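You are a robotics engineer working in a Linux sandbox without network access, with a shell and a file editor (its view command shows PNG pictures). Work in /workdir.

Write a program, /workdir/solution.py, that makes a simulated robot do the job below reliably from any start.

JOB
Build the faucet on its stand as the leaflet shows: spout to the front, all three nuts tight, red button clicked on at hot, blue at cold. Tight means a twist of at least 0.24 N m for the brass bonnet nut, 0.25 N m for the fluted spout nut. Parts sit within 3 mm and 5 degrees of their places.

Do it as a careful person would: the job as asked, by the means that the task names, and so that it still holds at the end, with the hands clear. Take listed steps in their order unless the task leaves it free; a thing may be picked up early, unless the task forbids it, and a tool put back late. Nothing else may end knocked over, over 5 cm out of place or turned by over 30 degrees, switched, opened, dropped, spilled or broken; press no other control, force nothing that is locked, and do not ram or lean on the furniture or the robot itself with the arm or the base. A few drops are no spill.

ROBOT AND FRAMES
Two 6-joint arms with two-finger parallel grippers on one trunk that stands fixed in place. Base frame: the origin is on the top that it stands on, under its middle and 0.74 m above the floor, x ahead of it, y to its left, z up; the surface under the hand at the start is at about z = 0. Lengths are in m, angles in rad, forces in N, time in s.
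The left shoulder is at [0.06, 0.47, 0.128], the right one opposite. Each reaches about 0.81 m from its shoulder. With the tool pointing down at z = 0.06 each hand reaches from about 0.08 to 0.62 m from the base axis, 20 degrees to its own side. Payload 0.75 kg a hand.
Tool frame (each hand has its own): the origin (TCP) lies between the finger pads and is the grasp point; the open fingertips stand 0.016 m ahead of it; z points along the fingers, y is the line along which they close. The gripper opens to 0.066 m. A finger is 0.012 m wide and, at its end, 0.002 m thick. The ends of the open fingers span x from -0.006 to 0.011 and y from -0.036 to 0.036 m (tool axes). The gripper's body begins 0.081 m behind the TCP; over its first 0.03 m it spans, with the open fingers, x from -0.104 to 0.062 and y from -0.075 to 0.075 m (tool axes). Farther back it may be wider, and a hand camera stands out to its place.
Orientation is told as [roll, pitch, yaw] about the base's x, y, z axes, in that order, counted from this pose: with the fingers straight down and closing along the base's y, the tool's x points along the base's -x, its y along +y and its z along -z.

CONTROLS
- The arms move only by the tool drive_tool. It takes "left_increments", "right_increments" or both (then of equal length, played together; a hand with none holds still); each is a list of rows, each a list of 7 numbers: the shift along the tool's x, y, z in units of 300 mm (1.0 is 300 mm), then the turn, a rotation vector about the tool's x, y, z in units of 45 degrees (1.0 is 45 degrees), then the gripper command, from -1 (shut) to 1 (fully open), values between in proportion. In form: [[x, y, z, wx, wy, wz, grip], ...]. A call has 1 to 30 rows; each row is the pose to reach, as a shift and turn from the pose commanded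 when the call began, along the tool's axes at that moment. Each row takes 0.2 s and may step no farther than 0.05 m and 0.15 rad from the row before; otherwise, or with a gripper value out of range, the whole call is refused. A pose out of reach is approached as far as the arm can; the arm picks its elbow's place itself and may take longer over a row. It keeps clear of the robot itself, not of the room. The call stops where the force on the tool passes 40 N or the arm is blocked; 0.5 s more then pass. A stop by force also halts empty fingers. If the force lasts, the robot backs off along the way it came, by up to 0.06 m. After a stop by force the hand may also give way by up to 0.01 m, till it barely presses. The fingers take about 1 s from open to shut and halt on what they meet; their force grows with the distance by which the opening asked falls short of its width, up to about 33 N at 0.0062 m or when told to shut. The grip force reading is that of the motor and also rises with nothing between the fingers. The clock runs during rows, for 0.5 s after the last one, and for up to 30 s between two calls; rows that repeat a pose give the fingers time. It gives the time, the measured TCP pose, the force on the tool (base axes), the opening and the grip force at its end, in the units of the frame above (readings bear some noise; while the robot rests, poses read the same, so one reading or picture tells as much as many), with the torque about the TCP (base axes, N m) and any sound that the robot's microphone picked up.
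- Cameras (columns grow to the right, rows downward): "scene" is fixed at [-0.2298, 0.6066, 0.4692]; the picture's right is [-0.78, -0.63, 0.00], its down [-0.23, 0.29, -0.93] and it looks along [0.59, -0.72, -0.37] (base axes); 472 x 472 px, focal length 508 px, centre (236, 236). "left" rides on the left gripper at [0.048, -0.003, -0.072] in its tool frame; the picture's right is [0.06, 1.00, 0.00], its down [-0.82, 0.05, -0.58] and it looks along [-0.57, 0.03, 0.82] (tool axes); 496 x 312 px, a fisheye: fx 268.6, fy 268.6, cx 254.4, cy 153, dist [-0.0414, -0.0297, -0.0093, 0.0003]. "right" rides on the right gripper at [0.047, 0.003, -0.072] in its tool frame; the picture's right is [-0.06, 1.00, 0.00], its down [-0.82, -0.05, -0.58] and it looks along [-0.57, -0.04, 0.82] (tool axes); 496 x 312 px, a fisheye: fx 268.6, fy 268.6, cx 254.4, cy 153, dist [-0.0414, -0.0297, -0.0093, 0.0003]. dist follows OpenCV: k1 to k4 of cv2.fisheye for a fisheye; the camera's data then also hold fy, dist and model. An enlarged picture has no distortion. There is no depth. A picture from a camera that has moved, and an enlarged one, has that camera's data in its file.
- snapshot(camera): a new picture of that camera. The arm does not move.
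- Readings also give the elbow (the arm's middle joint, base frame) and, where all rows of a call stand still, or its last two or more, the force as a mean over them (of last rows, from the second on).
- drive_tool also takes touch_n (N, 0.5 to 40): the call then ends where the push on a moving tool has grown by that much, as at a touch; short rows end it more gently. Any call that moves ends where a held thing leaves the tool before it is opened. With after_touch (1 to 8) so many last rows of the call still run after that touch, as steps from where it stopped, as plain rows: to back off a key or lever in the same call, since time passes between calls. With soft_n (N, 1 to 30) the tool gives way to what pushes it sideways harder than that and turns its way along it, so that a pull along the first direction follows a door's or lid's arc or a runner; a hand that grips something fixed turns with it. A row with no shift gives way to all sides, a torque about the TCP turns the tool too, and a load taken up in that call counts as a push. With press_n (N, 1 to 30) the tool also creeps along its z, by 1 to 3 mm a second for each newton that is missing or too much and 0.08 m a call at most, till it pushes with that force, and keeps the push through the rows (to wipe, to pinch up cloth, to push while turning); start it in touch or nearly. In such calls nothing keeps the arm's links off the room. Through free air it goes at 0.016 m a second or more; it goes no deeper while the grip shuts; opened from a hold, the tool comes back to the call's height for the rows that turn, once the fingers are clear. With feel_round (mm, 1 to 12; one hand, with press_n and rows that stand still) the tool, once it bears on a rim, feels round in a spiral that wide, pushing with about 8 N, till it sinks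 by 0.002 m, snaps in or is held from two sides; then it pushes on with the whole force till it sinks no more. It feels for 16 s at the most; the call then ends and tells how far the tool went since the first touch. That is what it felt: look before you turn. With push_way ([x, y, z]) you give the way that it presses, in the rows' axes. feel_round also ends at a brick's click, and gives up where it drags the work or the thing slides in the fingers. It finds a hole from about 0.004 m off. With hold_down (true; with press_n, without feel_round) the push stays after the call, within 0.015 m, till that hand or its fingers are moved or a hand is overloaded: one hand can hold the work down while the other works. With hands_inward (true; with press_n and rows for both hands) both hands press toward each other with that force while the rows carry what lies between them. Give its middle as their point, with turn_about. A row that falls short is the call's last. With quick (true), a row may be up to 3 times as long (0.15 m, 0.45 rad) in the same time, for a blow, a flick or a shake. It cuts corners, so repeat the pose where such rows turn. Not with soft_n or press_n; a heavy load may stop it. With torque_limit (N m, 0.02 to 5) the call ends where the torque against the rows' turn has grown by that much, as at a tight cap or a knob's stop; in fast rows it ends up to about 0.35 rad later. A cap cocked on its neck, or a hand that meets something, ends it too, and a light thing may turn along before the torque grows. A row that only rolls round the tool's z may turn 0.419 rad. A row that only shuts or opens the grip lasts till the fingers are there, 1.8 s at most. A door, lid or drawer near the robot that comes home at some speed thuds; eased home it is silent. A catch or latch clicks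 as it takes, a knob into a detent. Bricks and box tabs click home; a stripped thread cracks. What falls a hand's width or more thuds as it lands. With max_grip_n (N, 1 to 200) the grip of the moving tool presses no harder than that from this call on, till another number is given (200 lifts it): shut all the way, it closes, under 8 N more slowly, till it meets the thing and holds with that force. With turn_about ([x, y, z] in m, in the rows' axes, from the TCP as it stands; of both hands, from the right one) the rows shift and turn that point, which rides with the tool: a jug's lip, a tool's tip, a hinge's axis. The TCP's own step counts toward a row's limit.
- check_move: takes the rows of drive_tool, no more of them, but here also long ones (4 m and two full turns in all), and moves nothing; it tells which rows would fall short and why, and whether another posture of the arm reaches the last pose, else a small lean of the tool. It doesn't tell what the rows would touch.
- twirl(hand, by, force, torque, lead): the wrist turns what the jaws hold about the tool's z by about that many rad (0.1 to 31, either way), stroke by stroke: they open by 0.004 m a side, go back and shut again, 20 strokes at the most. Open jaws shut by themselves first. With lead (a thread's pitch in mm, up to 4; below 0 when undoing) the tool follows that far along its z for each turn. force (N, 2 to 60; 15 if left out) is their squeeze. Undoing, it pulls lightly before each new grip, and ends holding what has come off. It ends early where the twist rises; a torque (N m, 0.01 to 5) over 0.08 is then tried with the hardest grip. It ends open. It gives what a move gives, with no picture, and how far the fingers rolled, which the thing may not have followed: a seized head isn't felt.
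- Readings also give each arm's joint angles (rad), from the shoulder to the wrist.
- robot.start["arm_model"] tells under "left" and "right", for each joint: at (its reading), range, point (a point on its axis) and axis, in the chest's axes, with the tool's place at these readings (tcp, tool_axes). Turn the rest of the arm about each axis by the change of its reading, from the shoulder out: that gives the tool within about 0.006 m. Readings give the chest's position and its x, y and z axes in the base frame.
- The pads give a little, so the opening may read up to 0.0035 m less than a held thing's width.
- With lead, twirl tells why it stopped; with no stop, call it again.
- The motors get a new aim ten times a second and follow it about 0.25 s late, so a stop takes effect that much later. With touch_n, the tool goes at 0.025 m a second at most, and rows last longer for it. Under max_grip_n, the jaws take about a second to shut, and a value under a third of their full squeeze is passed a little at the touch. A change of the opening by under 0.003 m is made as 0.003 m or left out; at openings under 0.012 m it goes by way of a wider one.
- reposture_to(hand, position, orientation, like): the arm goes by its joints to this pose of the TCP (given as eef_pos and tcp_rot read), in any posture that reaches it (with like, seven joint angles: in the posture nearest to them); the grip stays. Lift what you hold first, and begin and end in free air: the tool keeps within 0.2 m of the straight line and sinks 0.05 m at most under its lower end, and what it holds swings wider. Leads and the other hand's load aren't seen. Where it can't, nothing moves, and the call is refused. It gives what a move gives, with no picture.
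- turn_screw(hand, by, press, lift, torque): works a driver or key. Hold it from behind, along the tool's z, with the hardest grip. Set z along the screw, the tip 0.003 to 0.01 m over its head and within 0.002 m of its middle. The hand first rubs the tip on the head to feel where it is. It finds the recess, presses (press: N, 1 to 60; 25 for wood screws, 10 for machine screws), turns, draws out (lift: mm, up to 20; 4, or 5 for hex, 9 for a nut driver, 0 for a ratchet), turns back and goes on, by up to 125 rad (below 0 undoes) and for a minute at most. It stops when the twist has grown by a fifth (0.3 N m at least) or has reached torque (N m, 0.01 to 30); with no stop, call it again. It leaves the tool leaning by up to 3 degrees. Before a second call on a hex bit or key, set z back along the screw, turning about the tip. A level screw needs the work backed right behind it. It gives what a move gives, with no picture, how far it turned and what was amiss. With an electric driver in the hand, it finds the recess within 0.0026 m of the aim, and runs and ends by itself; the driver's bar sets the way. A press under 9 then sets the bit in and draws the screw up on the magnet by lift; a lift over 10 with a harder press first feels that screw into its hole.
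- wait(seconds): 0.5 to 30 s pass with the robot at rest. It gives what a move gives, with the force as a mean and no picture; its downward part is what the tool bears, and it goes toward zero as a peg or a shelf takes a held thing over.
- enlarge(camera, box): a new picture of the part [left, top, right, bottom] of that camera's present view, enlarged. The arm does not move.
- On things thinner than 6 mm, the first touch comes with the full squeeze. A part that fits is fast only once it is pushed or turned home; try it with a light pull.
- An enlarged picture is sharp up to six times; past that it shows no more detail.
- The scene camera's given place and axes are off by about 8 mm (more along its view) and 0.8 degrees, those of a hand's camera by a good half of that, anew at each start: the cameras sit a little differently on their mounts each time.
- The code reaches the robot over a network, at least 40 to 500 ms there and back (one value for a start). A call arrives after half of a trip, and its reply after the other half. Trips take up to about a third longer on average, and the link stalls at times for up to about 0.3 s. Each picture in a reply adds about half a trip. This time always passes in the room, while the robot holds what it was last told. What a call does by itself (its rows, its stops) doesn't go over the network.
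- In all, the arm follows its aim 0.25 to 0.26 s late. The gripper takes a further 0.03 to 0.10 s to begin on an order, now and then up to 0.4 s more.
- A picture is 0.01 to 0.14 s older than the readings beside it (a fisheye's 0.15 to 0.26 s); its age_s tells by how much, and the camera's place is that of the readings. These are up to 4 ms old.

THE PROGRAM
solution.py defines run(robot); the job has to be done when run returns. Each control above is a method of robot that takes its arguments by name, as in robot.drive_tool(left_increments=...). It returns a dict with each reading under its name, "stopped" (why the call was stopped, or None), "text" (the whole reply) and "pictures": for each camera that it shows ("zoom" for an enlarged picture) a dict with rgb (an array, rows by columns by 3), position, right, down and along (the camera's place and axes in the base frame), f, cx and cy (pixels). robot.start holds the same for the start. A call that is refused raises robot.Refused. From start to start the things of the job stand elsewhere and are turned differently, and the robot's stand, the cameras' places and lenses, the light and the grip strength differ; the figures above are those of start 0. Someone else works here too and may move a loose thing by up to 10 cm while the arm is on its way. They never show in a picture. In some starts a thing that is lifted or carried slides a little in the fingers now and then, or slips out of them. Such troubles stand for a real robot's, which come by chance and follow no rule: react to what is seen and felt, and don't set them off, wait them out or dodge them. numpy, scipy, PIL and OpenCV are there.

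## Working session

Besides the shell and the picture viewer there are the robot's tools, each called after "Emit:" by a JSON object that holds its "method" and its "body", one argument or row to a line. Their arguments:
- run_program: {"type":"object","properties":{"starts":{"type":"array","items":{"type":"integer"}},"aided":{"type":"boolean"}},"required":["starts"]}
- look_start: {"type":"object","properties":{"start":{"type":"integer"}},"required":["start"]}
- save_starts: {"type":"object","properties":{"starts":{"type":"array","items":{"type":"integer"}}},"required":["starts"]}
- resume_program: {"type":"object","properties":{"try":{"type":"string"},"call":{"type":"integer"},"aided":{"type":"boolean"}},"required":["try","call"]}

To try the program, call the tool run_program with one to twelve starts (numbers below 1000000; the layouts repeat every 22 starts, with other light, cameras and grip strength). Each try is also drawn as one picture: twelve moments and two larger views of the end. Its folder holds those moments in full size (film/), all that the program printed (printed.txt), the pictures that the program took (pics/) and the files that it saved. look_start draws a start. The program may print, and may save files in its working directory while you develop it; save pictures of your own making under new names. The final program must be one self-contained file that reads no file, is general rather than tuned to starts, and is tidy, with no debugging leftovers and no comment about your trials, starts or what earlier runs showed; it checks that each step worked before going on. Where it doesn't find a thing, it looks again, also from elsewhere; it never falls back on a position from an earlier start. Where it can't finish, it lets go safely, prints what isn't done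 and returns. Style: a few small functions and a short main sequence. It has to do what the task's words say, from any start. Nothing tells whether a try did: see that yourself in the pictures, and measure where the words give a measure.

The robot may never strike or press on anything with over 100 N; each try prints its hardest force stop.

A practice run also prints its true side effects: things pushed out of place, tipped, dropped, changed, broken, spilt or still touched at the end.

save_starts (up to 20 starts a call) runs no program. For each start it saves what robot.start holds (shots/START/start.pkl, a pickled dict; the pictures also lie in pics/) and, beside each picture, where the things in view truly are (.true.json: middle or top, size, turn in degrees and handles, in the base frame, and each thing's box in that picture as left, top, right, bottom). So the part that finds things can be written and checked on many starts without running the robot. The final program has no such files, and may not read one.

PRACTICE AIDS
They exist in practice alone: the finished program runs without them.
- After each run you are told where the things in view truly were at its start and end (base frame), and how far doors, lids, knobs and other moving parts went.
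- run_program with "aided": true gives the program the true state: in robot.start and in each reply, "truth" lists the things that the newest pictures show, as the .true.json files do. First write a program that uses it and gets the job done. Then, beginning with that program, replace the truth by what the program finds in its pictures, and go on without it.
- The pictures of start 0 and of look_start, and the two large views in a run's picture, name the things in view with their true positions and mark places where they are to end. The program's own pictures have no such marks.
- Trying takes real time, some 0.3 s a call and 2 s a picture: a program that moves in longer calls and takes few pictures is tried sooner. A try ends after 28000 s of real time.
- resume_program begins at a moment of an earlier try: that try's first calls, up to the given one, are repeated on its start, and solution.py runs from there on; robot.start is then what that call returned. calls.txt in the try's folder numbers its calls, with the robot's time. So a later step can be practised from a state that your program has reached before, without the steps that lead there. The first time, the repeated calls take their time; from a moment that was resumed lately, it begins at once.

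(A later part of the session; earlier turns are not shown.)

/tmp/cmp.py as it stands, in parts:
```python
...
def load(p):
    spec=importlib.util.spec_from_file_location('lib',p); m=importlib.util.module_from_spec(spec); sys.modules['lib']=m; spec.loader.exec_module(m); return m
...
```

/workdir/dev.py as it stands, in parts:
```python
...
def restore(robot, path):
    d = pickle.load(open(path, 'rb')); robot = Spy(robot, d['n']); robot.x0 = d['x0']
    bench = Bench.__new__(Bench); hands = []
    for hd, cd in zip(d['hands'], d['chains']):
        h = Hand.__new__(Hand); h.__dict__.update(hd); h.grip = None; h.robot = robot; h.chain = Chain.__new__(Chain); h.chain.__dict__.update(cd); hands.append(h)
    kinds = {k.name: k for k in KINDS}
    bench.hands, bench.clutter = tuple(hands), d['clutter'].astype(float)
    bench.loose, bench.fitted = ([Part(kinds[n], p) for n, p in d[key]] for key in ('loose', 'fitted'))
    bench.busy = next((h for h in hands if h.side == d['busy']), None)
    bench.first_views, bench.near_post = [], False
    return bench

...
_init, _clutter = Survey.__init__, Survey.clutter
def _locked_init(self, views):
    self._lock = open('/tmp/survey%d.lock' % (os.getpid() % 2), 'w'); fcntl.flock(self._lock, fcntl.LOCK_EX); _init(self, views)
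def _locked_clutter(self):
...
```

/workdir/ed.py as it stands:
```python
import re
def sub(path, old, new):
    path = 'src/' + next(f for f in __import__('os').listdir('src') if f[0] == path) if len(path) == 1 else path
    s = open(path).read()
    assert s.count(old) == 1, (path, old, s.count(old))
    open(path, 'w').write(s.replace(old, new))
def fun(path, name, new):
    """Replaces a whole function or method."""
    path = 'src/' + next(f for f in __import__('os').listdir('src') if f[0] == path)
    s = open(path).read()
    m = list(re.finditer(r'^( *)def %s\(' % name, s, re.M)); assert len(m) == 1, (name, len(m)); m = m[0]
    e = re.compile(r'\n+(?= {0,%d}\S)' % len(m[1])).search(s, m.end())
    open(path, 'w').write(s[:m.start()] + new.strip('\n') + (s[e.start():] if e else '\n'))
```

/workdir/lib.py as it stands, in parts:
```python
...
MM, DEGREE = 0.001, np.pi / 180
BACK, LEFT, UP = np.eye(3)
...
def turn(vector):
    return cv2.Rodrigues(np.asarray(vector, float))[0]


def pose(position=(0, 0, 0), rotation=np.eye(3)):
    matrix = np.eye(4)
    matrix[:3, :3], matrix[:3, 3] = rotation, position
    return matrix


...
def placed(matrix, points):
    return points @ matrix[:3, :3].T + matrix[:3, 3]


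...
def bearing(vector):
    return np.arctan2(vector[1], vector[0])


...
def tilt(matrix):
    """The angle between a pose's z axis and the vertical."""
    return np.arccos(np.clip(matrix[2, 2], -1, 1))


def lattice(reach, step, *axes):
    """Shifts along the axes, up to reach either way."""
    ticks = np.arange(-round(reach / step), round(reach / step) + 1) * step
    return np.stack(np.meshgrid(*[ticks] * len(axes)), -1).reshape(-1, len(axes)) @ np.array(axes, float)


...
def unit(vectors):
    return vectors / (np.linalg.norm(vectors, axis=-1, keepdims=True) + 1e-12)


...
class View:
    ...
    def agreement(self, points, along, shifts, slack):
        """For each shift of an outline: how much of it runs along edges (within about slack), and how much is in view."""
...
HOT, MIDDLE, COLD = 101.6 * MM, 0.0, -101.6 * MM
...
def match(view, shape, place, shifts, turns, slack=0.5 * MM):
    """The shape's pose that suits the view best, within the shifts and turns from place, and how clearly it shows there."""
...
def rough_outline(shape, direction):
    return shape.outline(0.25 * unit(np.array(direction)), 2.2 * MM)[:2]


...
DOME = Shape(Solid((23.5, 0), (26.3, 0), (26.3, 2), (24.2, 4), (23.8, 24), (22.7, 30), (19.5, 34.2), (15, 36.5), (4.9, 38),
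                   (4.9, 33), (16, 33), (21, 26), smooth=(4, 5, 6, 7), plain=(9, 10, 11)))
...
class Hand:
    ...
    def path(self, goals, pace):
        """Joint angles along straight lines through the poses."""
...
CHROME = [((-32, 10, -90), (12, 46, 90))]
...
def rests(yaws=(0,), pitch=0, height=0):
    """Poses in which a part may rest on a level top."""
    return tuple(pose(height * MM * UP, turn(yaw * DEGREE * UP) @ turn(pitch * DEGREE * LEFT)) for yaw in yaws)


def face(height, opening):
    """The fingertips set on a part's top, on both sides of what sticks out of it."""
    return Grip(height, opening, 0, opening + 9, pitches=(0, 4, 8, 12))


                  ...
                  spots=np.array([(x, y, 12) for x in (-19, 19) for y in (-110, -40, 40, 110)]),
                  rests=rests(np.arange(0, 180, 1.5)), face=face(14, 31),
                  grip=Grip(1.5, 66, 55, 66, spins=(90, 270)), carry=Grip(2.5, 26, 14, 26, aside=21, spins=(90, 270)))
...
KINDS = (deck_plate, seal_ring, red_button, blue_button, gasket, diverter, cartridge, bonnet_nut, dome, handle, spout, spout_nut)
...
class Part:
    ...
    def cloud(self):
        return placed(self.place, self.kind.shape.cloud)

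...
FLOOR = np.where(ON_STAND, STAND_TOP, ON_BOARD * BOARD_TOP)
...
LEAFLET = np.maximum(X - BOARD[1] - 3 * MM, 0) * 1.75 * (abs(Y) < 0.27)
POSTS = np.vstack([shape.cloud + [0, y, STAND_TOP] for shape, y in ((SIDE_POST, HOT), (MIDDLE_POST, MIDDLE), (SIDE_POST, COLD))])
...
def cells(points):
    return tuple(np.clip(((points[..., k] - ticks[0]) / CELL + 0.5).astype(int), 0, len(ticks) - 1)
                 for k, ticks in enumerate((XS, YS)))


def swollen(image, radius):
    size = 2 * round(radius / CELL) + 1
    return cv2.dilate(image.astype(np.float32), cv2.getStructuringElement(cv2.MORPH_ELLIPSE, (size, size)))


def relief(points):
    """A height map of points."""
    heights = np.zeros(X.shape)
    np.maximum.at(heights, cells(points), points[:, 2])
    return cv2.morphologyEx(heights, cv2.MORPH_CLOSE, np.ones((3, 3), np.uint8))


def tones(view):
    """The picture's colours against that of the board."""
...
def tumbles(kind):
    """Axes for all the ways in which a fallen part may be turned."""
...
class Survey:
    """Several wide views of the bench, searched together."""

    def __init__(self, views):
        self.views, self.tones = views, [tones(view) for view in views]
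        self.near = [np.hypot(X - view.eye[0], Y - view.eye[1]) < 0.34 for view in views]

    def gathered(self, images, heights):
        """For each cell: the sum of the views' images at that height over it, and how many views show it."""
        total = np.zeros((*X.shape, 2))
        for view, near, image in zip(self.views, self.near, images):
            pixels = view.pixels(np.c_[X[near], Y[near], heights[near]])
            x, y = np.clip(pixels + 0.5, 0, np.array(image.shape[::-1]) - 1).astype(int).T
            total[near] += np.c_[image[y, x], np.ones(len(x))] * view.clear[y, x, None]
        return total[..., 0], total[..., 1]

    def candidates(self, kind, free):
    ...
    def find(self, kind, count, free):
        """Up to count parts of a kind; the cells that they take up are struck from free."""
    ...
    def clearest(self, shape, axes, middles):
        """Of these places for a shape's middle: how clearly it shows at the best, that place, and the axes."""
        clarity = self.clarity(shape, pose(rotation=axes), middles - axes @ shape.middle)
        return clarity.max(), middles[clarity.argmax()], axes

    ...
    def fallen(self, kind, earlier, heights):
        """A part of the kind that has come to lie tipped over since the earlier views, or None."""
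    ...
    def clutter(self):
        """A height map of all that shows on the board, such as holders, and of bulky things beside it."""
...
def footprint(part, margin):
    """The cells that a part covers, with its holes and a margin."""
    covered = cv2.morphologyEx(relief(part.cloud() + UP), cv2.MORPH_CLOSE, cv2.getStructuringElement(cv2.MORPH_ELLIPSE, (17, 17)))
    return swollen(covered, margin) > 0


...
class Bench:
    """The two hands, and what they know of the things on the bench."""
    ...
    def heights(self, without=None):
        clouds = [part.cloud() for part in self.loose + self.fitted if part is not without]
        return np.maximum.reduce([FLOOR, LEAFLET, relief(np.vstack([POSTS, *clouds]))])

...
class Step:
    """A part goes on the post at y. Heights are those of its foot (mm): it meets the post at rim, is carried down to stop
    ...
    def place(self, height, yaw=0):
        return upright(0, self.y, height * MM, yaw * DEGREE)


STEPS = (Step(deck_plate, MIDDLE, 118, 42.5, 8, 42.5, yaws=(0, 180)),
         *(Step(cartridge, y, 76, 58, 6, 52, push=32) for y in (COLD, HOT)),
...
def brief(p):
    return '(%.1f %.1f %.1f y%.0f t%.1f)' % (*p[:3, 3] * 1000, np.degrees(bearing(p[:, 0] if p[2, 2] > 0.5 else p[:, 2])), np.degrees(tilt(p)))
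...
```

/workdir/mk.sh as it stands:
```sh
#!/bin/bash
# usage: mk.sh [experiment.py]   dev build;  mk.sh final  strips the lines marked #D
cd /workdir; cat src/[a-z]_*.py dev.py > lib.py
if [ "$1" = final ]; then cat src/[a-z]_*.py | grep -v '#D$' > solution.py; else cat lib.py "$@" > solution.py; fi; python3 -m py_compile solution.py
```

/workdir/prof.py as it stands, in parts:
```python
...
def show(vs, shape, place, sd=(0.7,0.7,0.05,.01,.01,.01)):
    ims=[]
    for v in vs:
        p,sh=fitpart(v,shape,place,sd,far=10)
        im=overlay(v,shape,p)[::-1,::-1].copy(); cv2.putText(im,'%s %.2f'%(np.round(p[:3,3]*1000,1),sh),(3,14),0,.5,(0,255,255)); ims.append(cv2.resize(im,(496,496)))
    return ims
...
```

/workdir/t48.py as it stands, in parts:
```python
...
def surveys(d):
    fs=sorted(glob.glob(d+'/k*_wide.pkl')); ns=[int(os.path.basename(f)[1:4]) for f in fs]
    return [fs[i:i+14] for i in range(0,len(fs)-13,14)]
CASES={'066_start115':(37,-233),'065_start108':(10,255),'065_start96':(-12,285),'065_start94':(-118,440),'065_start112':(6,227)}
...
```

View /workdir/v/a.png

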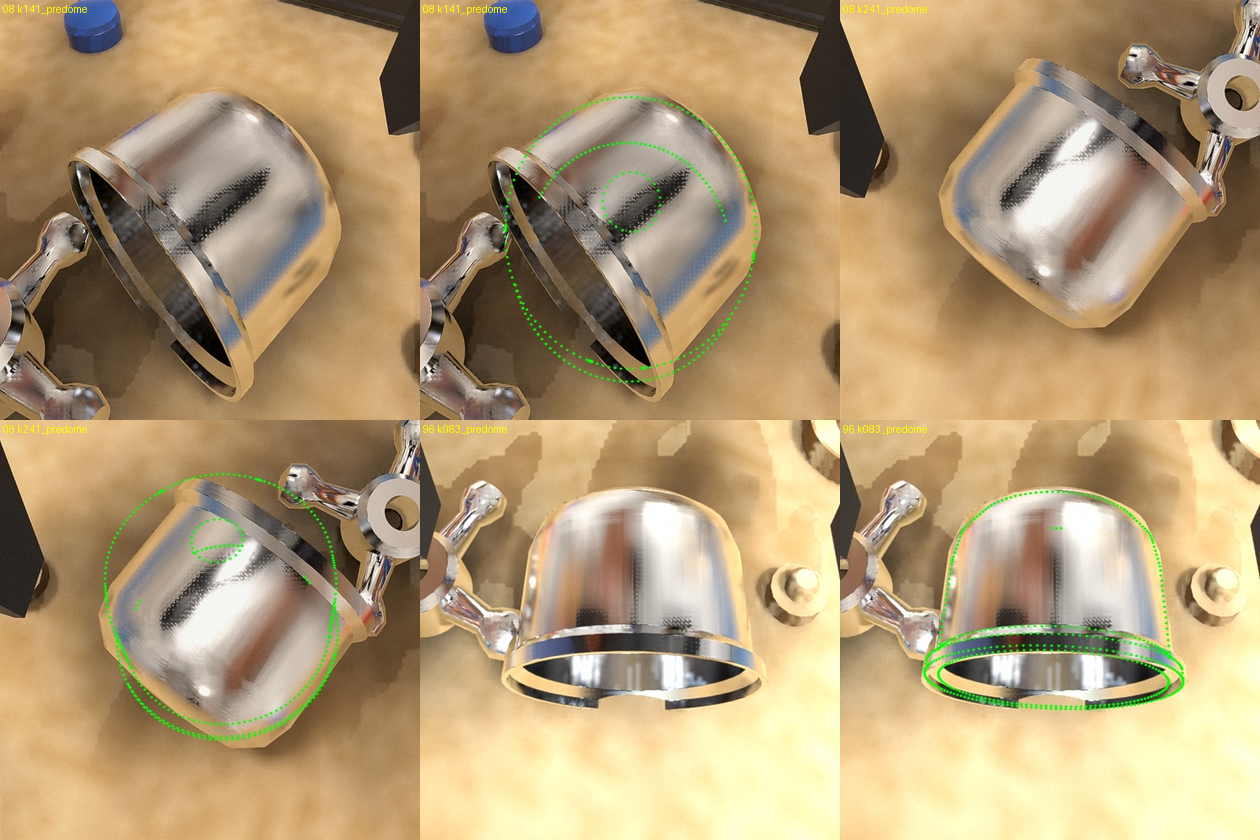

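```bash
cd /workdir && cat > t49.py <<'EOF'
# full orientation search on close-ups of fallen parts
from t48 import *
def search(view,kind,spot,heights,slack):
    shape=kind.shape; shifts=spot+lattice(12*MM,1.5*MM,BACK,LEFT); out=[]
    for axes in tumbles(kind):
        points=(shape.cloud[::len(shape.cloud)//200+1]-shape.middle)@axes.T
        lifts=(heights[cells(points+shifts[:,None])]-points[:,2]).max(1,keepdims=True)
        feet=np.vstack([shifts+(lifts+m*MM)*UP for m in (-1,4)])-axes@shape.middle
        pts,along=rough_outline(shape,tuple(np.round(5*unit(view.eye-spot-.03*UP)@axes)))
        a,s=view.agreement(pts@axes.T,along@axes.T,feet,slack); c=a/np.maximum(s,.5)
        out.append((c.max(),pose(feet[c.argmax()],axes)))
    return sorted(out,key=lambda o:-o[0])
for arg in sys.argv[1:]:
    name,ks=arg.split(':')
    for k in ks.split(','):
        v,d=load(glob.glob('runs/%s/k%s_*.pkl'%(name,k))[0]); spot=placed(d['place'],DOME.middle)*[1,1,0]; t0=time.time()
        o=search(v,dome,spot,FLOOR,1*MM)
        fine=[]
        for c,p in o[:8]:
            turns=lattice(.1,.1,BACK,LEFT,UP)
            p2,c2=match(v,DOME,p,lattice(2*MM,MM,BACK,LEFT,UP),turns); fine.append((c2,c,p2))
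        fine.sort(key=lambda f:-f[0])
        print(name,k,'%.0fs'%(time.time()-t0),'rough',' '.join('%.2f%s'%(c,brief(p).split(' ',3)[3][:-1].replace(' ','')) for c,p in o[:5]),'| fine',' '.join('%.2f%s'%(c,brief(p).split(' ',3)[3][:-1].replace(' ','')) for c,_,p in fine[:4]),flush=True)
EOF
python3 t49.py 066_start115:096,111,140,155,170,185 065_start108:141,170,241 065_start96:083 065_start112:099 065_start94:114
```

```text
066_start115 096 2s rough 0.19y-60t31.8 0.18y-60t21.2 0.18y-80t31.8 0.17y-79t105.9 0.17y-30t21.2 | fine 0.23y-127t15.1 0.23y-36t19.4 0.22y-57t27.4 0.21y-83t39.2
066_start115 111 2s rough 0.18y-120t10.6 0.18y-100t31.8 0.17y0t0.0 0.16y180t10.6 0.16y-60t10.6 | fine 0.26y-120t11.4 0.25y6t6.8 0.19y173t10.9 0.19y-90t22.9
066_start115 140 2s rough 0.18y-111t52.9 0.17y-131t42.4 0.17y131t42.4 0.16y-115t42.4 0.16y175t95.3 | fine 0.23y-115t44.2 0.22y-125t42.6 0.21y-111t51.7 0.20y135t47.9
066_start115 155 2s rough 0.17y152t52.9 0.16y146t74.1 0.16y-124t63.5 0.15y158t74.1 0.15y174t116.5 | fine 0.25y99t90.3 0.25y99t90.4 0.22y144t68.0 0.22y154t90.5
066_start115 170 2s rough 0.22y-74t116.5 0.21y-65t42.4 0.21y98t84.7 0.21y-60t31.8 0.20y-49t42.4 | fine 0.27y98t85.1 0.25y-58t37.9 0.25y-37t36.8 0.24y-65t42.4
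066_start115 185 2s rough 0.22y-90t21.2 0.22y99t63.5 0.20y-100t31.8 0.18y97t52.9 0.18y98t84.7 | fine 0.29y99t90.9 0.28y102t61.9 0.28y-100t30.7 0.26y-66t29.9
065_start108 141 2s rough 0.19y97t52.9 0.18y87t63.5 0.17y-109t84.7 0.17y125t52.9 0.17y120t31.8 | fine 0.28y-108t87.7 0.25y117t49.2 0.24y123t50.4 0.21y97t54.7
065_start108 170 2s rough 0.24y98t42.4 0.21y83t52.9 0.21y120t31.8 0.20y82t42.4 0.20y-109t84.7 | fine 0.27y-109t83.8 0.27y120t31.8 0.25y91t52.6 0.25y82t44.4
065_start108 241 2s rough 0.21y60t21.2 0.21y80t31.8 0.21y65t42.4 0.20y90t21.2 0.20y60t10.6 | fine 0.25y55t35.7 0.24y80t31.7 0.24y63t20.0 0.24y61t16.6
065_start96 083 2s rough 0.24y115t42.4 0.24y120t21.2 0.24y131t42.4 0.23y100t31.8 0.21y-62t63.5 | fine 0.31y134t38.4 0.29y124t40.9 0.29y143t35.4 0.29y115t39.2
065_start112 099 2s rough 0.26y0t180.0 0.24y180t158.8 0.22y150t158.8 0.21y-60t169.4 0.20y180t10.6 | fine 0.40y-45t179.4 0.36y-155t178.7 0.30y-180t164.8 0.28y36t174.7
065_start94 114 2s rough 0.20y180t10.6 0.20y60t10.6 0.20y120t10.6 0.19y-60t10.6 0.19y-120t10.6 | fine 0.25y120t11.8 0.24y-114t10.4 0.23y60t12.5 0.23y175t7.8
```

```bash
cd /workdir && cat > t50.py <<'EOF'
# rim-only outline for fallen domes in wide views
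from t48 import *
import copy
RIM=copy.copy(DOME); _o=DOME.outline
def outline(eye,spacing=1.2*MM):
    l=_o(eye,spacing); k=l[0][:,2]<4.5*MM
    if not k.any(): k[0]=True
    return [c[k] for c in l]
RIM.outline=outline
TR={'066_start115':98,'065_start108':-107,'065_start96':-62,'065_start94':-106,'065_start112':0}
for name in sys.argv[1:]:
  ss=surveys('runs/'+name)
  for si in ((-1,-3) if len(ss)>6 else (-1,)):
    spot=np.array([*CASES[name],0])*MM
    seen=Survey([load(f)[0] for f in ss[si]]); heights=np.maximum(FLOOR,relief(POSTS))
    shifts=spot+lattice(14*MM,2*MM,BACK,LEFT)
    for shape,nm in ((DOME,'full'),(RIM,'rim')):
      res=[]
      for axes in tumbles(dome):
        points=(shape.cloud[::len(shape.cloud)//200+1]-shape.middle)@axes.T
        lifts=(heights[cells(points+shifts[:,None])]-points[:,2]).max(1,keepdims=True)
        c,m,_=seen.clearest(shape,axes,np.vstack([shifts+(lifts+more*MM)*UP for more in (-3,-1,3)]))
        res.append((c,np.degrees(tilt(axes)),np.degrees(bearing(axes[:,2]))))
      res.sort(reverse=True)
      print(name,si,'true',TR[name],nm,' '.join('%.2f t%.0f y%.0f;'%r for r in res[:4]),'| side',' '.join('%.2f t%.0f y%.0f;'%r for r in [r for r in res if 80<r[1]<100][:5]),flush=True)
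EOF
python3 t50.py 066_start115 065_start108 065_start96 065_start94 065_start112
```

```text
066_start115 -1 true 98 full 0.28 t21 y-90; 0.28 t159 y150; 0.28 t42 y-98; 0.27 t11 y-120; | side 0.27 t85 y98; 0.27 t95 y98; 0.23 t85 y0; 0.23 t85 y11; 0.22 t95 y-175;
066_start115 -1 true 98 rim 0.37 t32 y-100; 0.36 t42 y-98; 0.36 t42 y-115; 0.36 t42 y-82; | side 0.24 t85 y11; 0.23 t85 y0; 0.23 t95 y-175; 0.21 t95 y98; 0.21 t85 y-11;
066_start115 -3 true 98 full 0.28 t159 y150; 0.28 t21 y-90; 0.28 t11 y180; 0.28 t11 y-120; | side 0.27 t85 y98; 0.27 t95 y98; 0.23 t85 y0; 0.22 t95 y-175; 0.22 t95 y175;
066_start115 -3 true 98 rim 0.37 t32 y-100; 0.36 t42 y-98; 0.36 t42 y-115; 0.35 t42 y-82; | side 0.23 t85 y0; 0.23 t85 y11; 0.22 t95 y-175; 0.21 t85 y-11; 0.21 t95 y-153;
065_start108 -1 true -107 full 0.43 t32 y40; 0.43 t21 y30; 0.42 t32 y60; 0.42 t21 y0; | side 0.36 t95 y-22; 0.35 t85 y-22; 0.34 t85 y65; 0.34 t95 y-33; 0.34 t85 y-33;
065_start108 -1 true -107 rim 0.51 t32 y20; 0.49 t21 y0; 0.49 t42 y16; 0.49 t32 y40; | side 0.40 t85 y65; 0.36 t95 y-22; 0.36 t85 y153; 0.33 t85 y-55; 0.32 t85 y164;
065_start108 -3 true -107 full 0.34 t11 y120; 0.34 t11 y180; 0.33 t21 y120; 0.33 t85 y-109; | side 0.33 t85 y-109; 0.29 t95 y-109; 0.26 t85 y-98; 0.24 t95 y-98; 0.23 t85 y-120;
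065_start108 -3 true -107 rim 0.40 t21 y90; 0.39 t32 y100; 0.38 t21 y180; 0.38 t32 y120; | side 0.24 t85 y-109; 0.23 t95 y153; 0.22 t95 y164; 0.21 t95 y-109; 0.20 t85 y65;
065_start96 -1 true -62 full 0.37 t11 y180; 0.36 t11 y120; 0.36 t11 y-120; 0.35 t11 y0; | side 0.30 t85 y-65; 0.28 t95 y-65; 0.26 t95 y-55; 0.25 t85 y-55; 0.25 t85 y-142;
065_start96 -1 true -62 rim 0.45 t11 y180; 0.44 t32 y180; 0.43 t11 y120; 0.42 t21 y120; | side 0.24 t85 y175; 0.24 t85 y-175; 0.23 t85 y120; 0.23 t95 y-65; 0.22 t85 y131;
065_start96 -3 true -62 full 0.31 t21 y180; 0.31 t169 y-120; 0.31 t95 y-55; 0.31 t21 y150; | side 0.31 t95 y-55; 0.31 t95 y-65; 0.31 t85 y-55; 0.30 t85 y-65; 0.24 t85 y44;
065_start96 -3 true -62 rim 0.38 t42 y82; 0.38 t32 y80; 0.36 t32 y100; 0.36 t53 y83; | side 0.27 t85 y-55; 0.27 t95 y-55; 0.25 t95 y-65; 0.24 t85 y-65; 0.23 t85 y44;
065_start94 -1 true -106 full 0.35 t85 y-98; 0.35 t85 y-109; 0.33 t74 y-101; 0.32 t95 y-109; | side 0.35 t85 y-98; 0.35 t85 y-109; 0.32 t95 y-109; 0.30 t95 y-98; 0.29 t85 y-87;
065_start94 -1 true -106 rim 0.44 t11 y0; 0.44 t11 y60; 0.44 t11 y-120; 0.44 t11 y-60; | side 0.31 t85 y-98; 0.30 t95 y-98; 0.28 t85 y-87; 0.28 t95 y-109; 0.27 t95 y76;
065_start112 -1 true 0 full 0.57 t180 y0; 0.53 t169 y0; 0.53 t169 y-60; 0.52 t169 y-120; | side 0.34 t85 y153; 0.33 t85 y164; 0.33 t85 y142; 0.33 t85 y175; 0.32 t85 y131;
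065_start112 -1 true 0 rim 0.56 t180 y0; 0.56 t11 y180; 0.56 t169 y0; 0.56 t169 y-60; | side 0.33 t85 y164; 0.33 t85 y153; 0.31 t85 y142; 0.30 t85 y175; 0.29 t85 y131;
```

```bash
cd /workdir && ./st 066_start121 10 40 190; ./st 066_start123 8 50 190; ./st 066_start123 14 40 190
```

```text
== STEP 10 seal ring y=0 call 777 t=1281 02:02:04 cpu 47 rss 238
 plan seal ring right 6.6 (152.2 -316.0 33.9 h-0 l8) -> (0.1 0.1 131.4 h45 l8)
 pre seal ring k040 (152.0 -315.2 20.4 y0 t0.7) moved [0. 0.8 0.4 -0. ] c 0.33 slide [0.5 0.2]
 settle 2.5/1.3 0.9/1.1 0.7/1.0 0.8/-0.7
 settle 1.5/0.3 0.5/-0.1 0.6/0.7 0.5/-0.5
 reach [-0.5 -0. -0.5 -0. 0.1 0.1] [-12.2 -1.3 -0.3]
 shut [-0.3 0.4 -0.6] w 39.0 f 0.0
 up 24 -0.3/-5~0.3 5.2/-5~2.1 [2. 0.4]
 held seal ring k041 (152.7 -314.4 20.0 y-0 t0.9) moved [-1.6 -0. -9.6 0. ] c 0.34 slide [0.5 0.2]
 plan seal ring right 8.1 (152.4 -315.2 34.3 h30 l8) -> (0.1 0.1 131.4 h45 l8)
 pre seal ring k042 (153.1 -314.5 20.4 y-0 t0.9) moved [1.1 0.8 0. 0. ] c 0.35 slide [0.5 0.2]
 settle 0.8/0.5
 settle 0.5/0.4 0.5/0.5 0.2/-0.8
 reach [-0.1 -0.1 -0.8 -0. 0.1 0.1] [5.1 0.9 0.4]
 shut [-0.1 -0.3 -1.1] w 39.0 f 0.1
 up 24 -0.5/-5~0.6 3.9/-6~0.8 [-0.2 -0.8]
 held seal ring k043 (153.3 -315.3 28.0 y-0 t0.3) moved [0.2 0.1 -0.3 0. ] c 0.36 slide [0.5 0.2]
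 held seal ring k044 (153.1 -316.0 65.7 y-1 t0.5) moved [0.1 0. -0.1 0. ] c 0.36 slide [0.5 0.2]
 held seal ring k045 (-1.4 -0.5 133.8 y15 t0.2) moved [-0. -0. 0.1 0. ] c 0.34 slide [0.4 0.2]
 settle 0.6/-1.0
 sink 4 10.1/3~0.4 6.4/4~0.5 3.8/3~0.5 1.8/6~0.4 -0.6/5~0.9 -3.7/6~0.9 [0.3 0.9]
 hang? k046 (-4.0 2.4 115.2 y146 t61.1) 
 plan seal ring right 20.7 (-14.1 9.2 121.9 h124 l53) -> (-0.1 0.1 131.4 h135 l9)
 TROUBLE a place is out of reach
 hang? k047 False 
 hang? k048 False 
 settle 1.0/-1.9 0.5/-2.2
 sink 4 20.8/4 16.9/4 .. 8.6/4 3.0/3 1.6/7 0.8/15 [0. -0.1]
 proud 0.8
== STEP 8 seal ring y=0 call 646 t=1236 02:02:41 cpu 35 rss 241
 plan seal ring right 8.9 (152.2 -244.0 33.9 h-0 l8) -> (0.1 0.2 131.4 h60 l8)
 pre seal ring k031 (149.3 -247.5 23.5 y-2 t21.6) moved [-2.7 -3.5 3.5 -0. ] c 0.33 slide [-0. 0.8]
 plan seal ring right 7.9 (148.0 -250.3 36.3 h29 l21) -> (1.0 1.8 130.6 h60 l1)
 pre seal ring k032 (149.4 -247.4 23.6 y-2 t21.5) moved [0.1 0. 0.1 -0. ] c 0.34 slide [-0. 0.8]
 settle 2.2/0.4 1.1/-0.4
 settle 1.6/0.3 0.1/0.4
 reach [-0.1 -0.1 0.4 0.2 0. -0.4] [10.8 2.7 -4.1]
 shut [-0.1 -0.4 0.8] w 39.0 f 0.0
 up 24 -0.8/-8~0.6 1.1/-8~0.4 3.6/-8~1.0 [1. -0.]
 held seal ring k033 (149.1 -247.8 22.8 y-7 t24.1) moved [-0.5 0.9 -8.1 -3.8] c 0.31 slide [-0. 0.8]
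 plan seal ring right 11.9 (148.1 -250.2 36.5 h29 l21) -> (1.1 1.8 130.6 h60 l1)
 pre seal ring k034 (149.3 -247.9 23.1 y-5 t24.3) moved [-0.1 -0.5 -0.5 -2. ] c 0.30 slide [-0. 0.8]
 settle 1.4/0.3 0.4/0.1
 settle 1.0/0.6 1.1/-1.0 0.6/-0.4 1.4/-0.4 0.3/0.4
 reach [0.2 -0.3 0.4 -0. -0.1 0.1] [-9.8 -2.4 2.5]
 shut [0.9 0.3 0.6] w 39.0 f 0.3
 up 24 -1.0/-8~1.2 1.8/-6~0.8 4.1/-8~0.2 [-0. -0.2]
 held seal ring k035 (149.3 -248.0 22.9 y-9 t23.8) moved [1. 1.6 -7.9 -3.9] c 0.32 slide [-0. 0.8]
 plan seal ring right 4.5 (160.9 -256.0 42.0 h73 l19) -> (15.4 -5.3 134.6 h60 l6)
 pre seal ring k036 (149.6 -248.1 23.2 y-5 t24.1) moved [0.3 -0.2 0.1 0. ] c 0.38 slide [-0. 0.8]
 settle 0.9/0.5
 settle 1.4/3.9 1.6/3.8
 reach [1.5 -0.6 3.8 0.2 -0.5 -0.2] [-0.5 -3.7 19.4]
 TROUBLE something keeps the fingers from the seal ring
 plan seal ring right 4.7 (150.2 -248.0 33.9 h-0 l8) -> (0.1 0.2 131.4 h60 l8)
 pre seal ring k051 (150.2 -248.5 23.7 y-2 t24.2) moved [0.2 -0.5 3.7 0. ] c 0.32 slide [0.5 0.6]
 plan seal ring right 15.0 (149.1 -252.0 36.4 h28 l23) -> (1.1 1.9 130.6 h60 l2)
 pre seal ring k052 (150.1 -248.2 23.2 y-2 t24.0) moved [-0.1 0.2 -0.5 0. ] c 0.30 slide [0.5 0.6]
 settle 1.0/-2.6
 settle 0.1/1.0 0.4/0.4
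 reach [0.2 -0.3 0.4 -0.1 -0.1 -0. ] [1.7 -1.5 5.2]
 shut [-0.3 -0.4 -0.2] w 39.0 f 0.1
 up 24 -2.0/-8~0.8 0.1/-8~0.4 1.9/-8~0.3 4.9/-8~0.5 [0.4 -0.2]
 held seal ring k053 (150.1 -248.1 22.5 y-3 t23.9) moved [0.4 1.9 -9.2 -0.8] c 0.33 slide [0.5 0.6]
 plan seal ring right 4.7 (161.9 -252.6 42.9 h92 l23) -> (15.0 -6.1 134.4 h60 l2)
 pre seal ring k054 (150.0 -247.9 23.0 y-2 t24.2) moved [-0.1 0.3 -0.2 -0. ] c 0.37 slide [0.5 0.7]
 settle 0.7/-1.4
 settle 2.2/3.8 3.1/3.4
 reach [2.6 -1.6 3.4 0.4 -0.5 -0.6] [-0.5 -3.5 13.1]
 TROUBLE something keeps the fingers from the seal ring
 plan seal ring right 5.1 (150.2 -248.0 33.9 h-0 l8) -> (0.1 0.2 131.4 h60 l8)
 pre seal ring k069 (150.1 -248.6 22.8 y-2 t24.1) moved [0.1 -0.6 2.8 0. ] c 0.33 slide [0.5 0.5]
 plan seal ring right 5.8 (161.6 -249.3 44.0 h88 l13) -> (13.2 -10.8 134.5 h30 l21)
 pre seal ring k070 (149.9 -248.0 23.1 y-2 t24.4) moved [-0.2 0.6 0.3 0. ] c 0.33 slide [0.5 0.5]
 settle 1.4/0.4 1.8/-1.3 0.5/-0.2
 settle 0.7/1.3 0.6/0.8
 reach [-0.1 0.6 0.8 0.2 -0.1 0.1] [-8.4 -2.4 1.6]
 shut [0.4 -0.3 0.6] w 5.3 f 24.5
 held seal ring k071 (0.1 -0.2 142.0 y-60 t6.3) moved [0.2 0.5 0.5 -0. ] c 0.36 slide [0. 0.3]
== STEP 14 handle y=102 call 1220 t=2397 02:36:02 cpu 102 rss 258
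 TROUBLE the handle cannot be reached
 plan handle left 7.6 (-103.5 247.3 26.5 h-38 l8) -> (33.9 224.4 36.3 h-15 l8)
 pre handle k105 (-99.6 248.8 2.1 y6 t11.3) moved [2.4 -1.2 -0. -0.2] c 0.27 slide [0.6 -0.1]
 settle 1.3/-0.8 1.1/-0.9
 settle 0.4/0.2
 reach [0.4 0. 0.2 0. -0.2 0.2] [0.8 -2.8 5. ]
 shut [0. 0.4 -0.2] w 22.6 f 24.1
 sink 4 6.4/1~1.6 1.3/3~0.8 -0.3/12~0.3 -0.3/15~0.2 -0.6/23~0.1 [-0. 0.1]
 laid (29.9 225.1 11.4 y30 t0.1)
 plan handle left 1.2 (31.8 224.6 33.0 h-15 l0) -> (-1.3 100.3 115.0 h-135 l0)
 pre handle k106 (30.3 224.8 12.0 y30 t0.0) moved [0.4 -0.3 -0. 0.5] c 0.31 slide [0.6 -0.1]
 settle 1.4/-1.2 0.5/-1.5
 settle 0.3/1.5 0.6/0.0
 reach [-0.2 0.6 0. 0. 0.1 -0.2] [2.2 -1.1 5.1]
 shut [-0.7 0.9 -1.3] w 24.4 f 24.0
 held handle k107 (-0.3 100.8 131.3 y-90 t0.2) moved [0.6 0.6 0. 0.1] c 0.31 slide [0.6 -0.7]
 settle 0.9/-1.9 0.4/-1.5
 sink 4 3.1/4~0.3 -2.6/4~0.8 [-0. 0.8]
 sink 4 18.6/4 16.7/5 .. 7.6/2 6.3/5 1.2/10 1.2/12 [-0.2 0.9]
 set handle k108 (-0.0 101.6 93.1 y-90 t0.0) moved [-0. -0. -0.9 -0.3] c 0.25 slide [0.4 -0.2]
```

```bash
cd /workdir && grep -h -E '^[A-Za-z._]*(Error|Trouble|Refused|Exception)[A-Za-z]*:' runs/0[56]*/dev.log | cut -c1-100 | sort | uniq -c | sort -rn | head -20
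python3 - <<'EOF'
from ed import *
# plate: never turned end for end
sub('d', "rests=rests(np.arange(0, 180, 1.5)), face=face(14, 31),", "rests=rests(np.arange(-90, 90, 1.5)), face=face(14, 31),")
sub('h', "Step(deck_plate, MIDDLE, 118, 42.5, 8, 42.5, yaws=(0, 180))", "Step(deck_plate, MIDDLE, 118, 42.5, 8, 42.5, yaws=(0,))")
EOF
grep -n "deck_plate\|first_views\|clearest\|Survey(" src/*.py
```

```text
     14 SystemError: too many calls
      1 Refused: row 1 steps farther than a row can; nothing moved
src/d_parts.py:78:deck_plate = Kind('deck plate', PLATE, CHROME, clarity=0.3,
src/d_parts.py:116:KINDS = (deck_plate, seal_ring, red_button, blue_button, gasket, diverter, cartridge, bonnet_nut, dome, handle, spout, spout_nut)
src/e_scene.py:141:    def clearest(self, shape, axes, middles):
src/e_scene.py:152:            rough.append(self.clearest(shape, axes, np.vstack([shifts + (lifts + more * MM) * UP for more in (-1, 3, 7)])))
src/e_scene.py:157:                best = max((self.clearest(shape, turn(vector) @ best[2], middles) for vector in turns), key=FIRST)
src/f_bench.py:12:        self.first_views, self.busy, self.near_post = [], None, False
src/f_bench.py:116:    if wanted.tips and bench.first_views and (fallen := seen.fallen(wanted, bench.first_views, heights)):
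src/f_bench.py:119:    bench.clutter, bench.first_views = seen.clutter(), bench.first_views or seen.views
src/f_bench.py:129:        list_parts(bench, Survey([view for view in views if view]), wanted)
src/h_steps.py:26:STEPS = (Step(deck_plate, MIDDLE, 118, 42.5, 8, 42.5, yaws=(0,)),
```

```bash
cd /workdir && grep -l "^Refused" runs/0[56]*/dev.log; f=$(grep -l "^Refused" runs/0[56]*/dev.log); grep -B28 "^Refused" $f | cut -c1-170; cat t4.py | head -40
```

```text
runs/065_start110/dev.log
   #602 drive_tool: left hand out of reach, approached as far as the arm can: row 15 (row 15: joint 5 at its end (1 is at the shoulder); short by 0.005 m and 0.052 rad)
   #603 drive_tool: left hand out of reach, approached as far as the arm can: row 11 (row 11: joint 5 at its end (1 is at the shoulder); short by 0.009 m and 0.052 rad)
   #604 drive_tool: left hand out of reach, approached as far as the arm can: row 12 (row 12: joint 5 at its end (1 is at the shoulder); short by 0.008 m and 0.052 rad)
   #605 drive_tool: left hand out of reach, approached as far as the arm can: row 11 (row 11: joint 5 at its end (1 is at the shoulder); short by 0.012 m and 0.07 rad)
   settle 84.2/-4.0 76.0/-2.2 74.2/-17.0 74.1/8.8 81.3/17.6 82.2/24.1 86.3/17.2 106.8/28.2
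   #606 drive_tool: left hand out of reach, approached as far as the arm can: row 1 (row 1: joint 5 at its end (1 is at the shoulder); short by 0.042 m and 0.14 rad)
   #607 drive_tool: left hand out of reach, approached as far as the arm can: row 2 (row 2: joint 5 at its end (1 is at the shoulder); short by 0.003 m and 0.017 rad)
   #608 drive_tool: left hand out of reach, approached as far as the arm can: row 2 (row 2: joint 5 at its end (1 is at the shoulder); short by 0.005 m and 0.017 rad)
   sink 4 95.4/3 95.9/-6 98.3/-7 95.5/0 98.1/-6 [77.3 79.5]
   #611 drive_tool: left hand out of reach, approached as far as the arm can: row 8 (row 8: joint 6 at its end (1 is at the shoulder); short by 0.026 m and 0.122 rad) | s
  CRASH ^^^^^^^^^^^^^^^^^^^^^^^^^^^^^^^^
  File "solution.py", line 748, in move
    if not self.follow(self.path(goals, pace), press):
           ~~~~~~~~~~~^^^^^^^^^^^^^^^^^^^^^^^^^^^^^^^
  File "solution.py", line 728, in follow
    done = self.send([(self.order + orders[0]) / 2, *orders, orders[-1]], **options)
  File "solution.py", line 686, in send
    self.note(self.robot.drive_tool(**{self.side + '_increments': rows}, **options))
              ~~~~~~~~~~~~~~~~~~~~~^^^^^^^^^^^^^^^^^^^^^^^^^^^^^^^^^^^^^^^^^^^^^^^^
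  File "solution.py", line 2015, in call
    return f(**kw)
  File "solution.py", line 1907, in call
    r = f(**kw); self.n += 1
    return self._answer()
           ~~~~~~~~~~~~^^
Refused: row 1 steps farther than a row can; nothing moved
import sys, json, glob, pickle, time
import lib
from lib import *
NAME={'plate':deck_plate,'seal ring':seal_ring,'red':red_button,'blue':blue_button,'gasket':gasket,'diverter':diverter,'cartridge':cartridge,'bonnet':bonnet_nut,'dome':dome,'handle':handle,'swing':spout,'spout nut':spout_nut}
HOME={deck_plate:[(120,0,12)],seal_ring:[(150,-246,20),(150,-316,20)],red_button:[(92,266,12)],blue_button:[(92,200,12)],gasket:[(-44,252,20.4),(-44,-252,20.4)],diverter:[(96,-250,12)],cartridge:[(-44,196,12),(-44,-196,12)],bonnet_nut:[(-38,326,12),(-38,-316,12)],dome:[(26,208,12),(26,-208,12)],handle:[(40,298,12),(40,-298,12)],spout:[(149,172,13)],spout_nut:[(110,-180,12)]}
class R: pass
for s in map(int,sys.argv[1:]):
    r=R(); r.start=pickle.load(open('shots/%d/start.pkl'%s,'rb'))
    x0=0.289 if s in (0,1,3,6,8,10,12,13,15,17,18,19) else 0.389
    T={}
    for f in sorted(glob.glob('shots/%d/pics/*.true.json'%s)):
        for t in json.load(open(f))['things']: T[(t['name'],tuple(t['centre']))]=t
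    b=Bench(r)
    for h in b.hands: h.kit=pose((x0,-0.08,0))
    for k,homes in HOME.items():
        ts=[t for t in T.values() if any(n in t['name'] and kk is k for n,kk in NAME.items())]
        for hm in homes:
            p=pose(np.array(hm)*MM)
            if k is spout: p=upright(.149,.172,.012)@rests((90,),3,1)[0]
            else:
                for t in ts:
                    c=np.array(t['centre'])-[x0,-.08,0]
                    if len(homes)==1 or (k is not seal_ring and c[1]*hm[1]>0):
                        p=upright(c[0],c[1],max(t['foot_top_z'][0],0),np.radians(t['yaw']+90))
                        if t['tilt']>80: p=upright(.150,-.286,.012)@rests((150,),90,6.5)[0]
                        elif t['tilt']>3: p=settled(k.shape,p); print('settled',brief(p),t['tilt'],t['foot_top_z'])
            b.loose.append(Part(k,p))
    out=[]
    lib.log=lambda *a: out.append(' '.join(map(str,a)))
    last=[0]
    def pu(bench,c): bench.loose.remove(c.part); last[0]=c.part.kind; return True
    def ld(bench,hand,goal):
        p=Part(last[0],goal); bench.loose.append(p); return p
    lib.pick_up, lib.lay_down = pu, ld
    t0=time.time()
    for st in STEPS:
        try: c=fetch(b,st); b.fitted.append(Part(st.kind,raised(c.goal,(st.seat-st.stop)*MM)))
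        except Trouble as e: out.append('  TROUBLE %s'%e)
    print(s,'%.1fs'%(time.time()-t0))
    for l in out:
```

```bash
cd /workdir && python3 - <<'EOF'
from ed import *
sub('e', '''    """Several wide views of the bench, searched together."""

    def __init__(self, views):
        self.views, self.tones = views, [tones(view) for view in views]
''', '''    """Several wide views of the bench, searched together.

    Chrome that lies on its side mirrors the floor and shows only faintly; a lenient search makes up for that.
    """

    def __init__(self, views, lenient):
        self.views, self.tones, self.lenient = views, [tones(view) for view in views], lenient
''')
fun('e', 'clearest', '''
    def clearest(self, kind, axes, middles):
        """Of these places for a part's middle: how clearly it shows at the best, that place, and the axes."""
        clarity = self.clarity(kind.shape, pose(rotation=axes), middles - axes @ kind.shape.middle)
        favoured = self.lenient and kind.colour is CHROME and abs(axes[2, 2]) < 0.15
        return clarity.max() * (1.35 if favoured else 1), middles[clarity.argmax()], axes
''')
sub('e', "self.clearest(shape, axes, np.vstack", "self.clearest(kind, axes, np.vstack")
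sub('e', "self.clearest(shape, turn(vector)", "self.clearest(kind, turn(vector)")
sub('f', "self.first_views, self.busy, self.near_post = [], None, False", "self.first_views, self.searches, self.busy, self.near_post = [], 0, None, False")
fun('f', 'list_parts', '''
def list_parts(bench, views, wanted):
    """Lists the loose parts that the views show. Since the first views, one of the wanted kind may have fallen."""
    seen, bench.loose = Survey(views, lenient=bench.searches % 2), []
    free, heights = (LEAFLET == 0) & (swollen(relief(POSTS), 2 * MM) == 0), bench.heights()
    for kind in KINDS:
        missing = kind.count - sum(part.kind is kind for part in bench.fitted)
        bench.loose += seen.find(kind, missing, free) if missing else []
    if wanted.tips and bench.first_views and (fallen := seen.fallen(wanted, bench.first_views, heights)):
        covered = footprint(fallen, 4 * MM)
        bench.loose = [fallen, *(part for part in bench.loose if not covered[cells(part.place[:3, 3])])]
    bench.clutter, bench.first_views, bench.searches = seen.clutter(), bench.first_views or views, bench.searches + 1
    for view in views:
        view.grains.clear()
''')
sub('f', "list_parts(bench, Survey([view for view in views if view]), wanted)", "list_parts(bench, [view for view in views if view], wanted)")
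sub('dev.py', "def _locked_init(self, views):", "def _locked_init(self, views, lenient=False):")
sub('dev.py', "_init(self, views)\n", "_init(self, views, lenient)\n")
sub('dev.py', "bench.first_views, bench.near_post = [], False", "bench.first_views, bench.near_post, bench.searches = [], False, 0")
EOF
sed -i 's/b.surveys=/b.searches=/; s/list_parts(b,Survey(\[load(f) for f in fs\[14\*i:14\*i+14\]\]),dome)/list_parts(b,[load(f) for f in fs[14*i:14*i+14]],dome)/' t51.py
cat > t52.py <<'EOF'
# dome listing, strict and lenient, on all later surveys that wanted a dome
exec(open('t51.py').read().split("fs=sorted")[0])
import re
for name in sys.argv[1:]:
    d=glob.glob('runs/'+name)[0]; fs=sorted(glob.glob(d+'/k*_wide.pkl')); groups=[]
    for f in fs:
        n=int(os.path.basename(f)[1:4])
        if groups and len(groups[-1])<14 and n==last+1: groups[-1].append(f)
        else: groups.append([f])
        last=n
    cps=[]
    first=[load(f) for f in groups[0]]; kinds={k.name:k for k in KINDS}
    t13=os.path.getmtime(d+'/cp12.pkl'); t14=os.path.getmtime(d+'/cp14.pkl') if os.path.exists(d+'/cp14.pkl') else 1e18
    chosen=[g for g in groups[1:] if t13<os.path.getmtime(g[0])<t14][:4]
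    for g in chosen:
        cp=pickle.load(open(d+('/cp13.pkl' if os.path.exists(d+'/cp13.pkl') and os.path.getmtime(g[0])>os.path.getmtime(d+'/cp13.pkl') else '/cp12.pkl'),'rb'))
        out=[]
        for s in (2,1):
            b=Bench.__new__(Bench); b.fitted,b.first_views,b.searches=[Part(kinds[n],p) for n,p in cp['fitted']],first,s
            list_parts(b,[load(f) for f in g],dome)
            out.append(' '.join('(%.0f %.0f %.0f y%.0f t%.0f)'%(*p.place[:3,3]*1000,np.degrees(bearing(p.place[:,2])),np.degrees(tilt(p.place))) for p in b.loose if p.kind is dome))
        print(name,os.path.basename(g[0])[:4],' | lenient '.join(out),flush=True)
EOF
(python3 t52.py 066_start115 065_start108 065_start111 065_start112 > /tmp/a.txt 2>&1 &  python3 t52.py 065_start96 065_start94 065_start95 065_start109 060_start58 061_start81 065_start98 > /tmp/b.txt 2>&1; wait); cat /tmp/a.txt /tmp/b.txt
```

```text
066_start115 k065 (18 220 12 y0 t0) | lenient (38 -249 36 y98 t89) (18 220 12 y0 t0)
066_start115 k082 (37 -236 43 y147 t153) | lenient (38 -249 36 y98 t89)
066_start115 k097 (37 -236 43 y148 t153) | lenient (38 -249 36 y98 t89)
066_start115 k112  | lenient (38 -249 36 y100 t87)
065_start108 k113  | lenient (14 274 36 y-108 t88)
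065_start108 k127 (13 257 22 y178 t20) | lenient (13 274 38 y-109 t86)
065_start108 k142  | lenient (14 275 36 y-108 t89)
065_start108 k156 (14 257 24 y-176 t25) | lenient (13 274 38 y-109 t87)
065_start111 k069 (22 196 12 y0 t0) | lenient (22 196 12 y0 t0)
065_start112 k085 (6 227 49 y-0 t179) | lenient (6 227 49 y-0 t179)
065_start96 k069 (-19 297 35 y-63 t91) | lenient (-19 297 35 y-63 t91)
065_start96 k084  | lenient (-20 303 35 y-61 t87)
065_start96 k098 (156 -0 30 y-0 t40) | lenient (-21 303 38 y-62 t91)
065_start96 k112 (-21 303 37 y-60 t92) | lenient (-21 303 37 y-60 t92)
065_start94 k083 (30 210 12 y0 t0) (18 -280 12 y0 t0) | lenient (30 210 12 y0 t0) (18 -280 12 y0 t0)
065_start94 k100 (-114 458 23 y-106 t89) | lenient (-114 458 23 y-106 t89)
065_start95 k115 (14 224 12 y0 t0) | lenient (14 224 12 y0 t0)
065_start109 k190 (32 210 12 y0 t0) (42 -218 12 y0 t0) | lenient (54 157 80 y-179 t98) (32 210 12 y0 t0) (42 -218 12 y0 t0)
060_start58 k048 (26 208 12 y0 t0) (46 -186 12 y0 t0) | lenient (26 208 12 y0 t0) (46 -186 12 y0 t0)
061_start81 k095 (26 210 12 y0 t0) | lenient (26 210 12 y0 t0)
065_start98 k100 (32 212 12 y0 t0) | lenient (32 212 12 y0 t0)
```

```bash
cd /workdir && ./mk.sh && python3 t4.py 0 2 5 2>&1 | grep -E "^[0-9]|plate|TROUBLE" ; ./mk.sh final && wc solution.py && (python3 -m pyflakes solution.py 2>&1 | head); grep -nE "#D|log\(|Spy|truth|pickle|open\(|OFFSET|trace|checkpoint|keep\(" solution.py; awk 'length>130' solution.py | wc -l; cp solution.py final_v1.py; (while true; do echo "$(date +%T) $(free -m | awk '/Mem/{print $3,$7}')"; sleep 20; done > /tmp/mem.log 2>&1 &)
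```

```text
0 9.2s
2 13.1s
5 13.9s
 1903 12132 93837 solution.py
python3.13: No module named pyflakes
141:    def trace(self, points, along, camera=None):
165:        _, normal = self.trace(points + middle, along)
208:        at, normal = view.trace(bent(points, step), along, camera)
812:# A colour is a list of ranges of log(R/G), log(B/G) and log(G), in hundredths, against the board's wood.
976:    return (np.log(ratio) @ [[100, 0, 0], [-100, -100, 100], [0, 100, 0]]).round().astype(np.int16)
0
```

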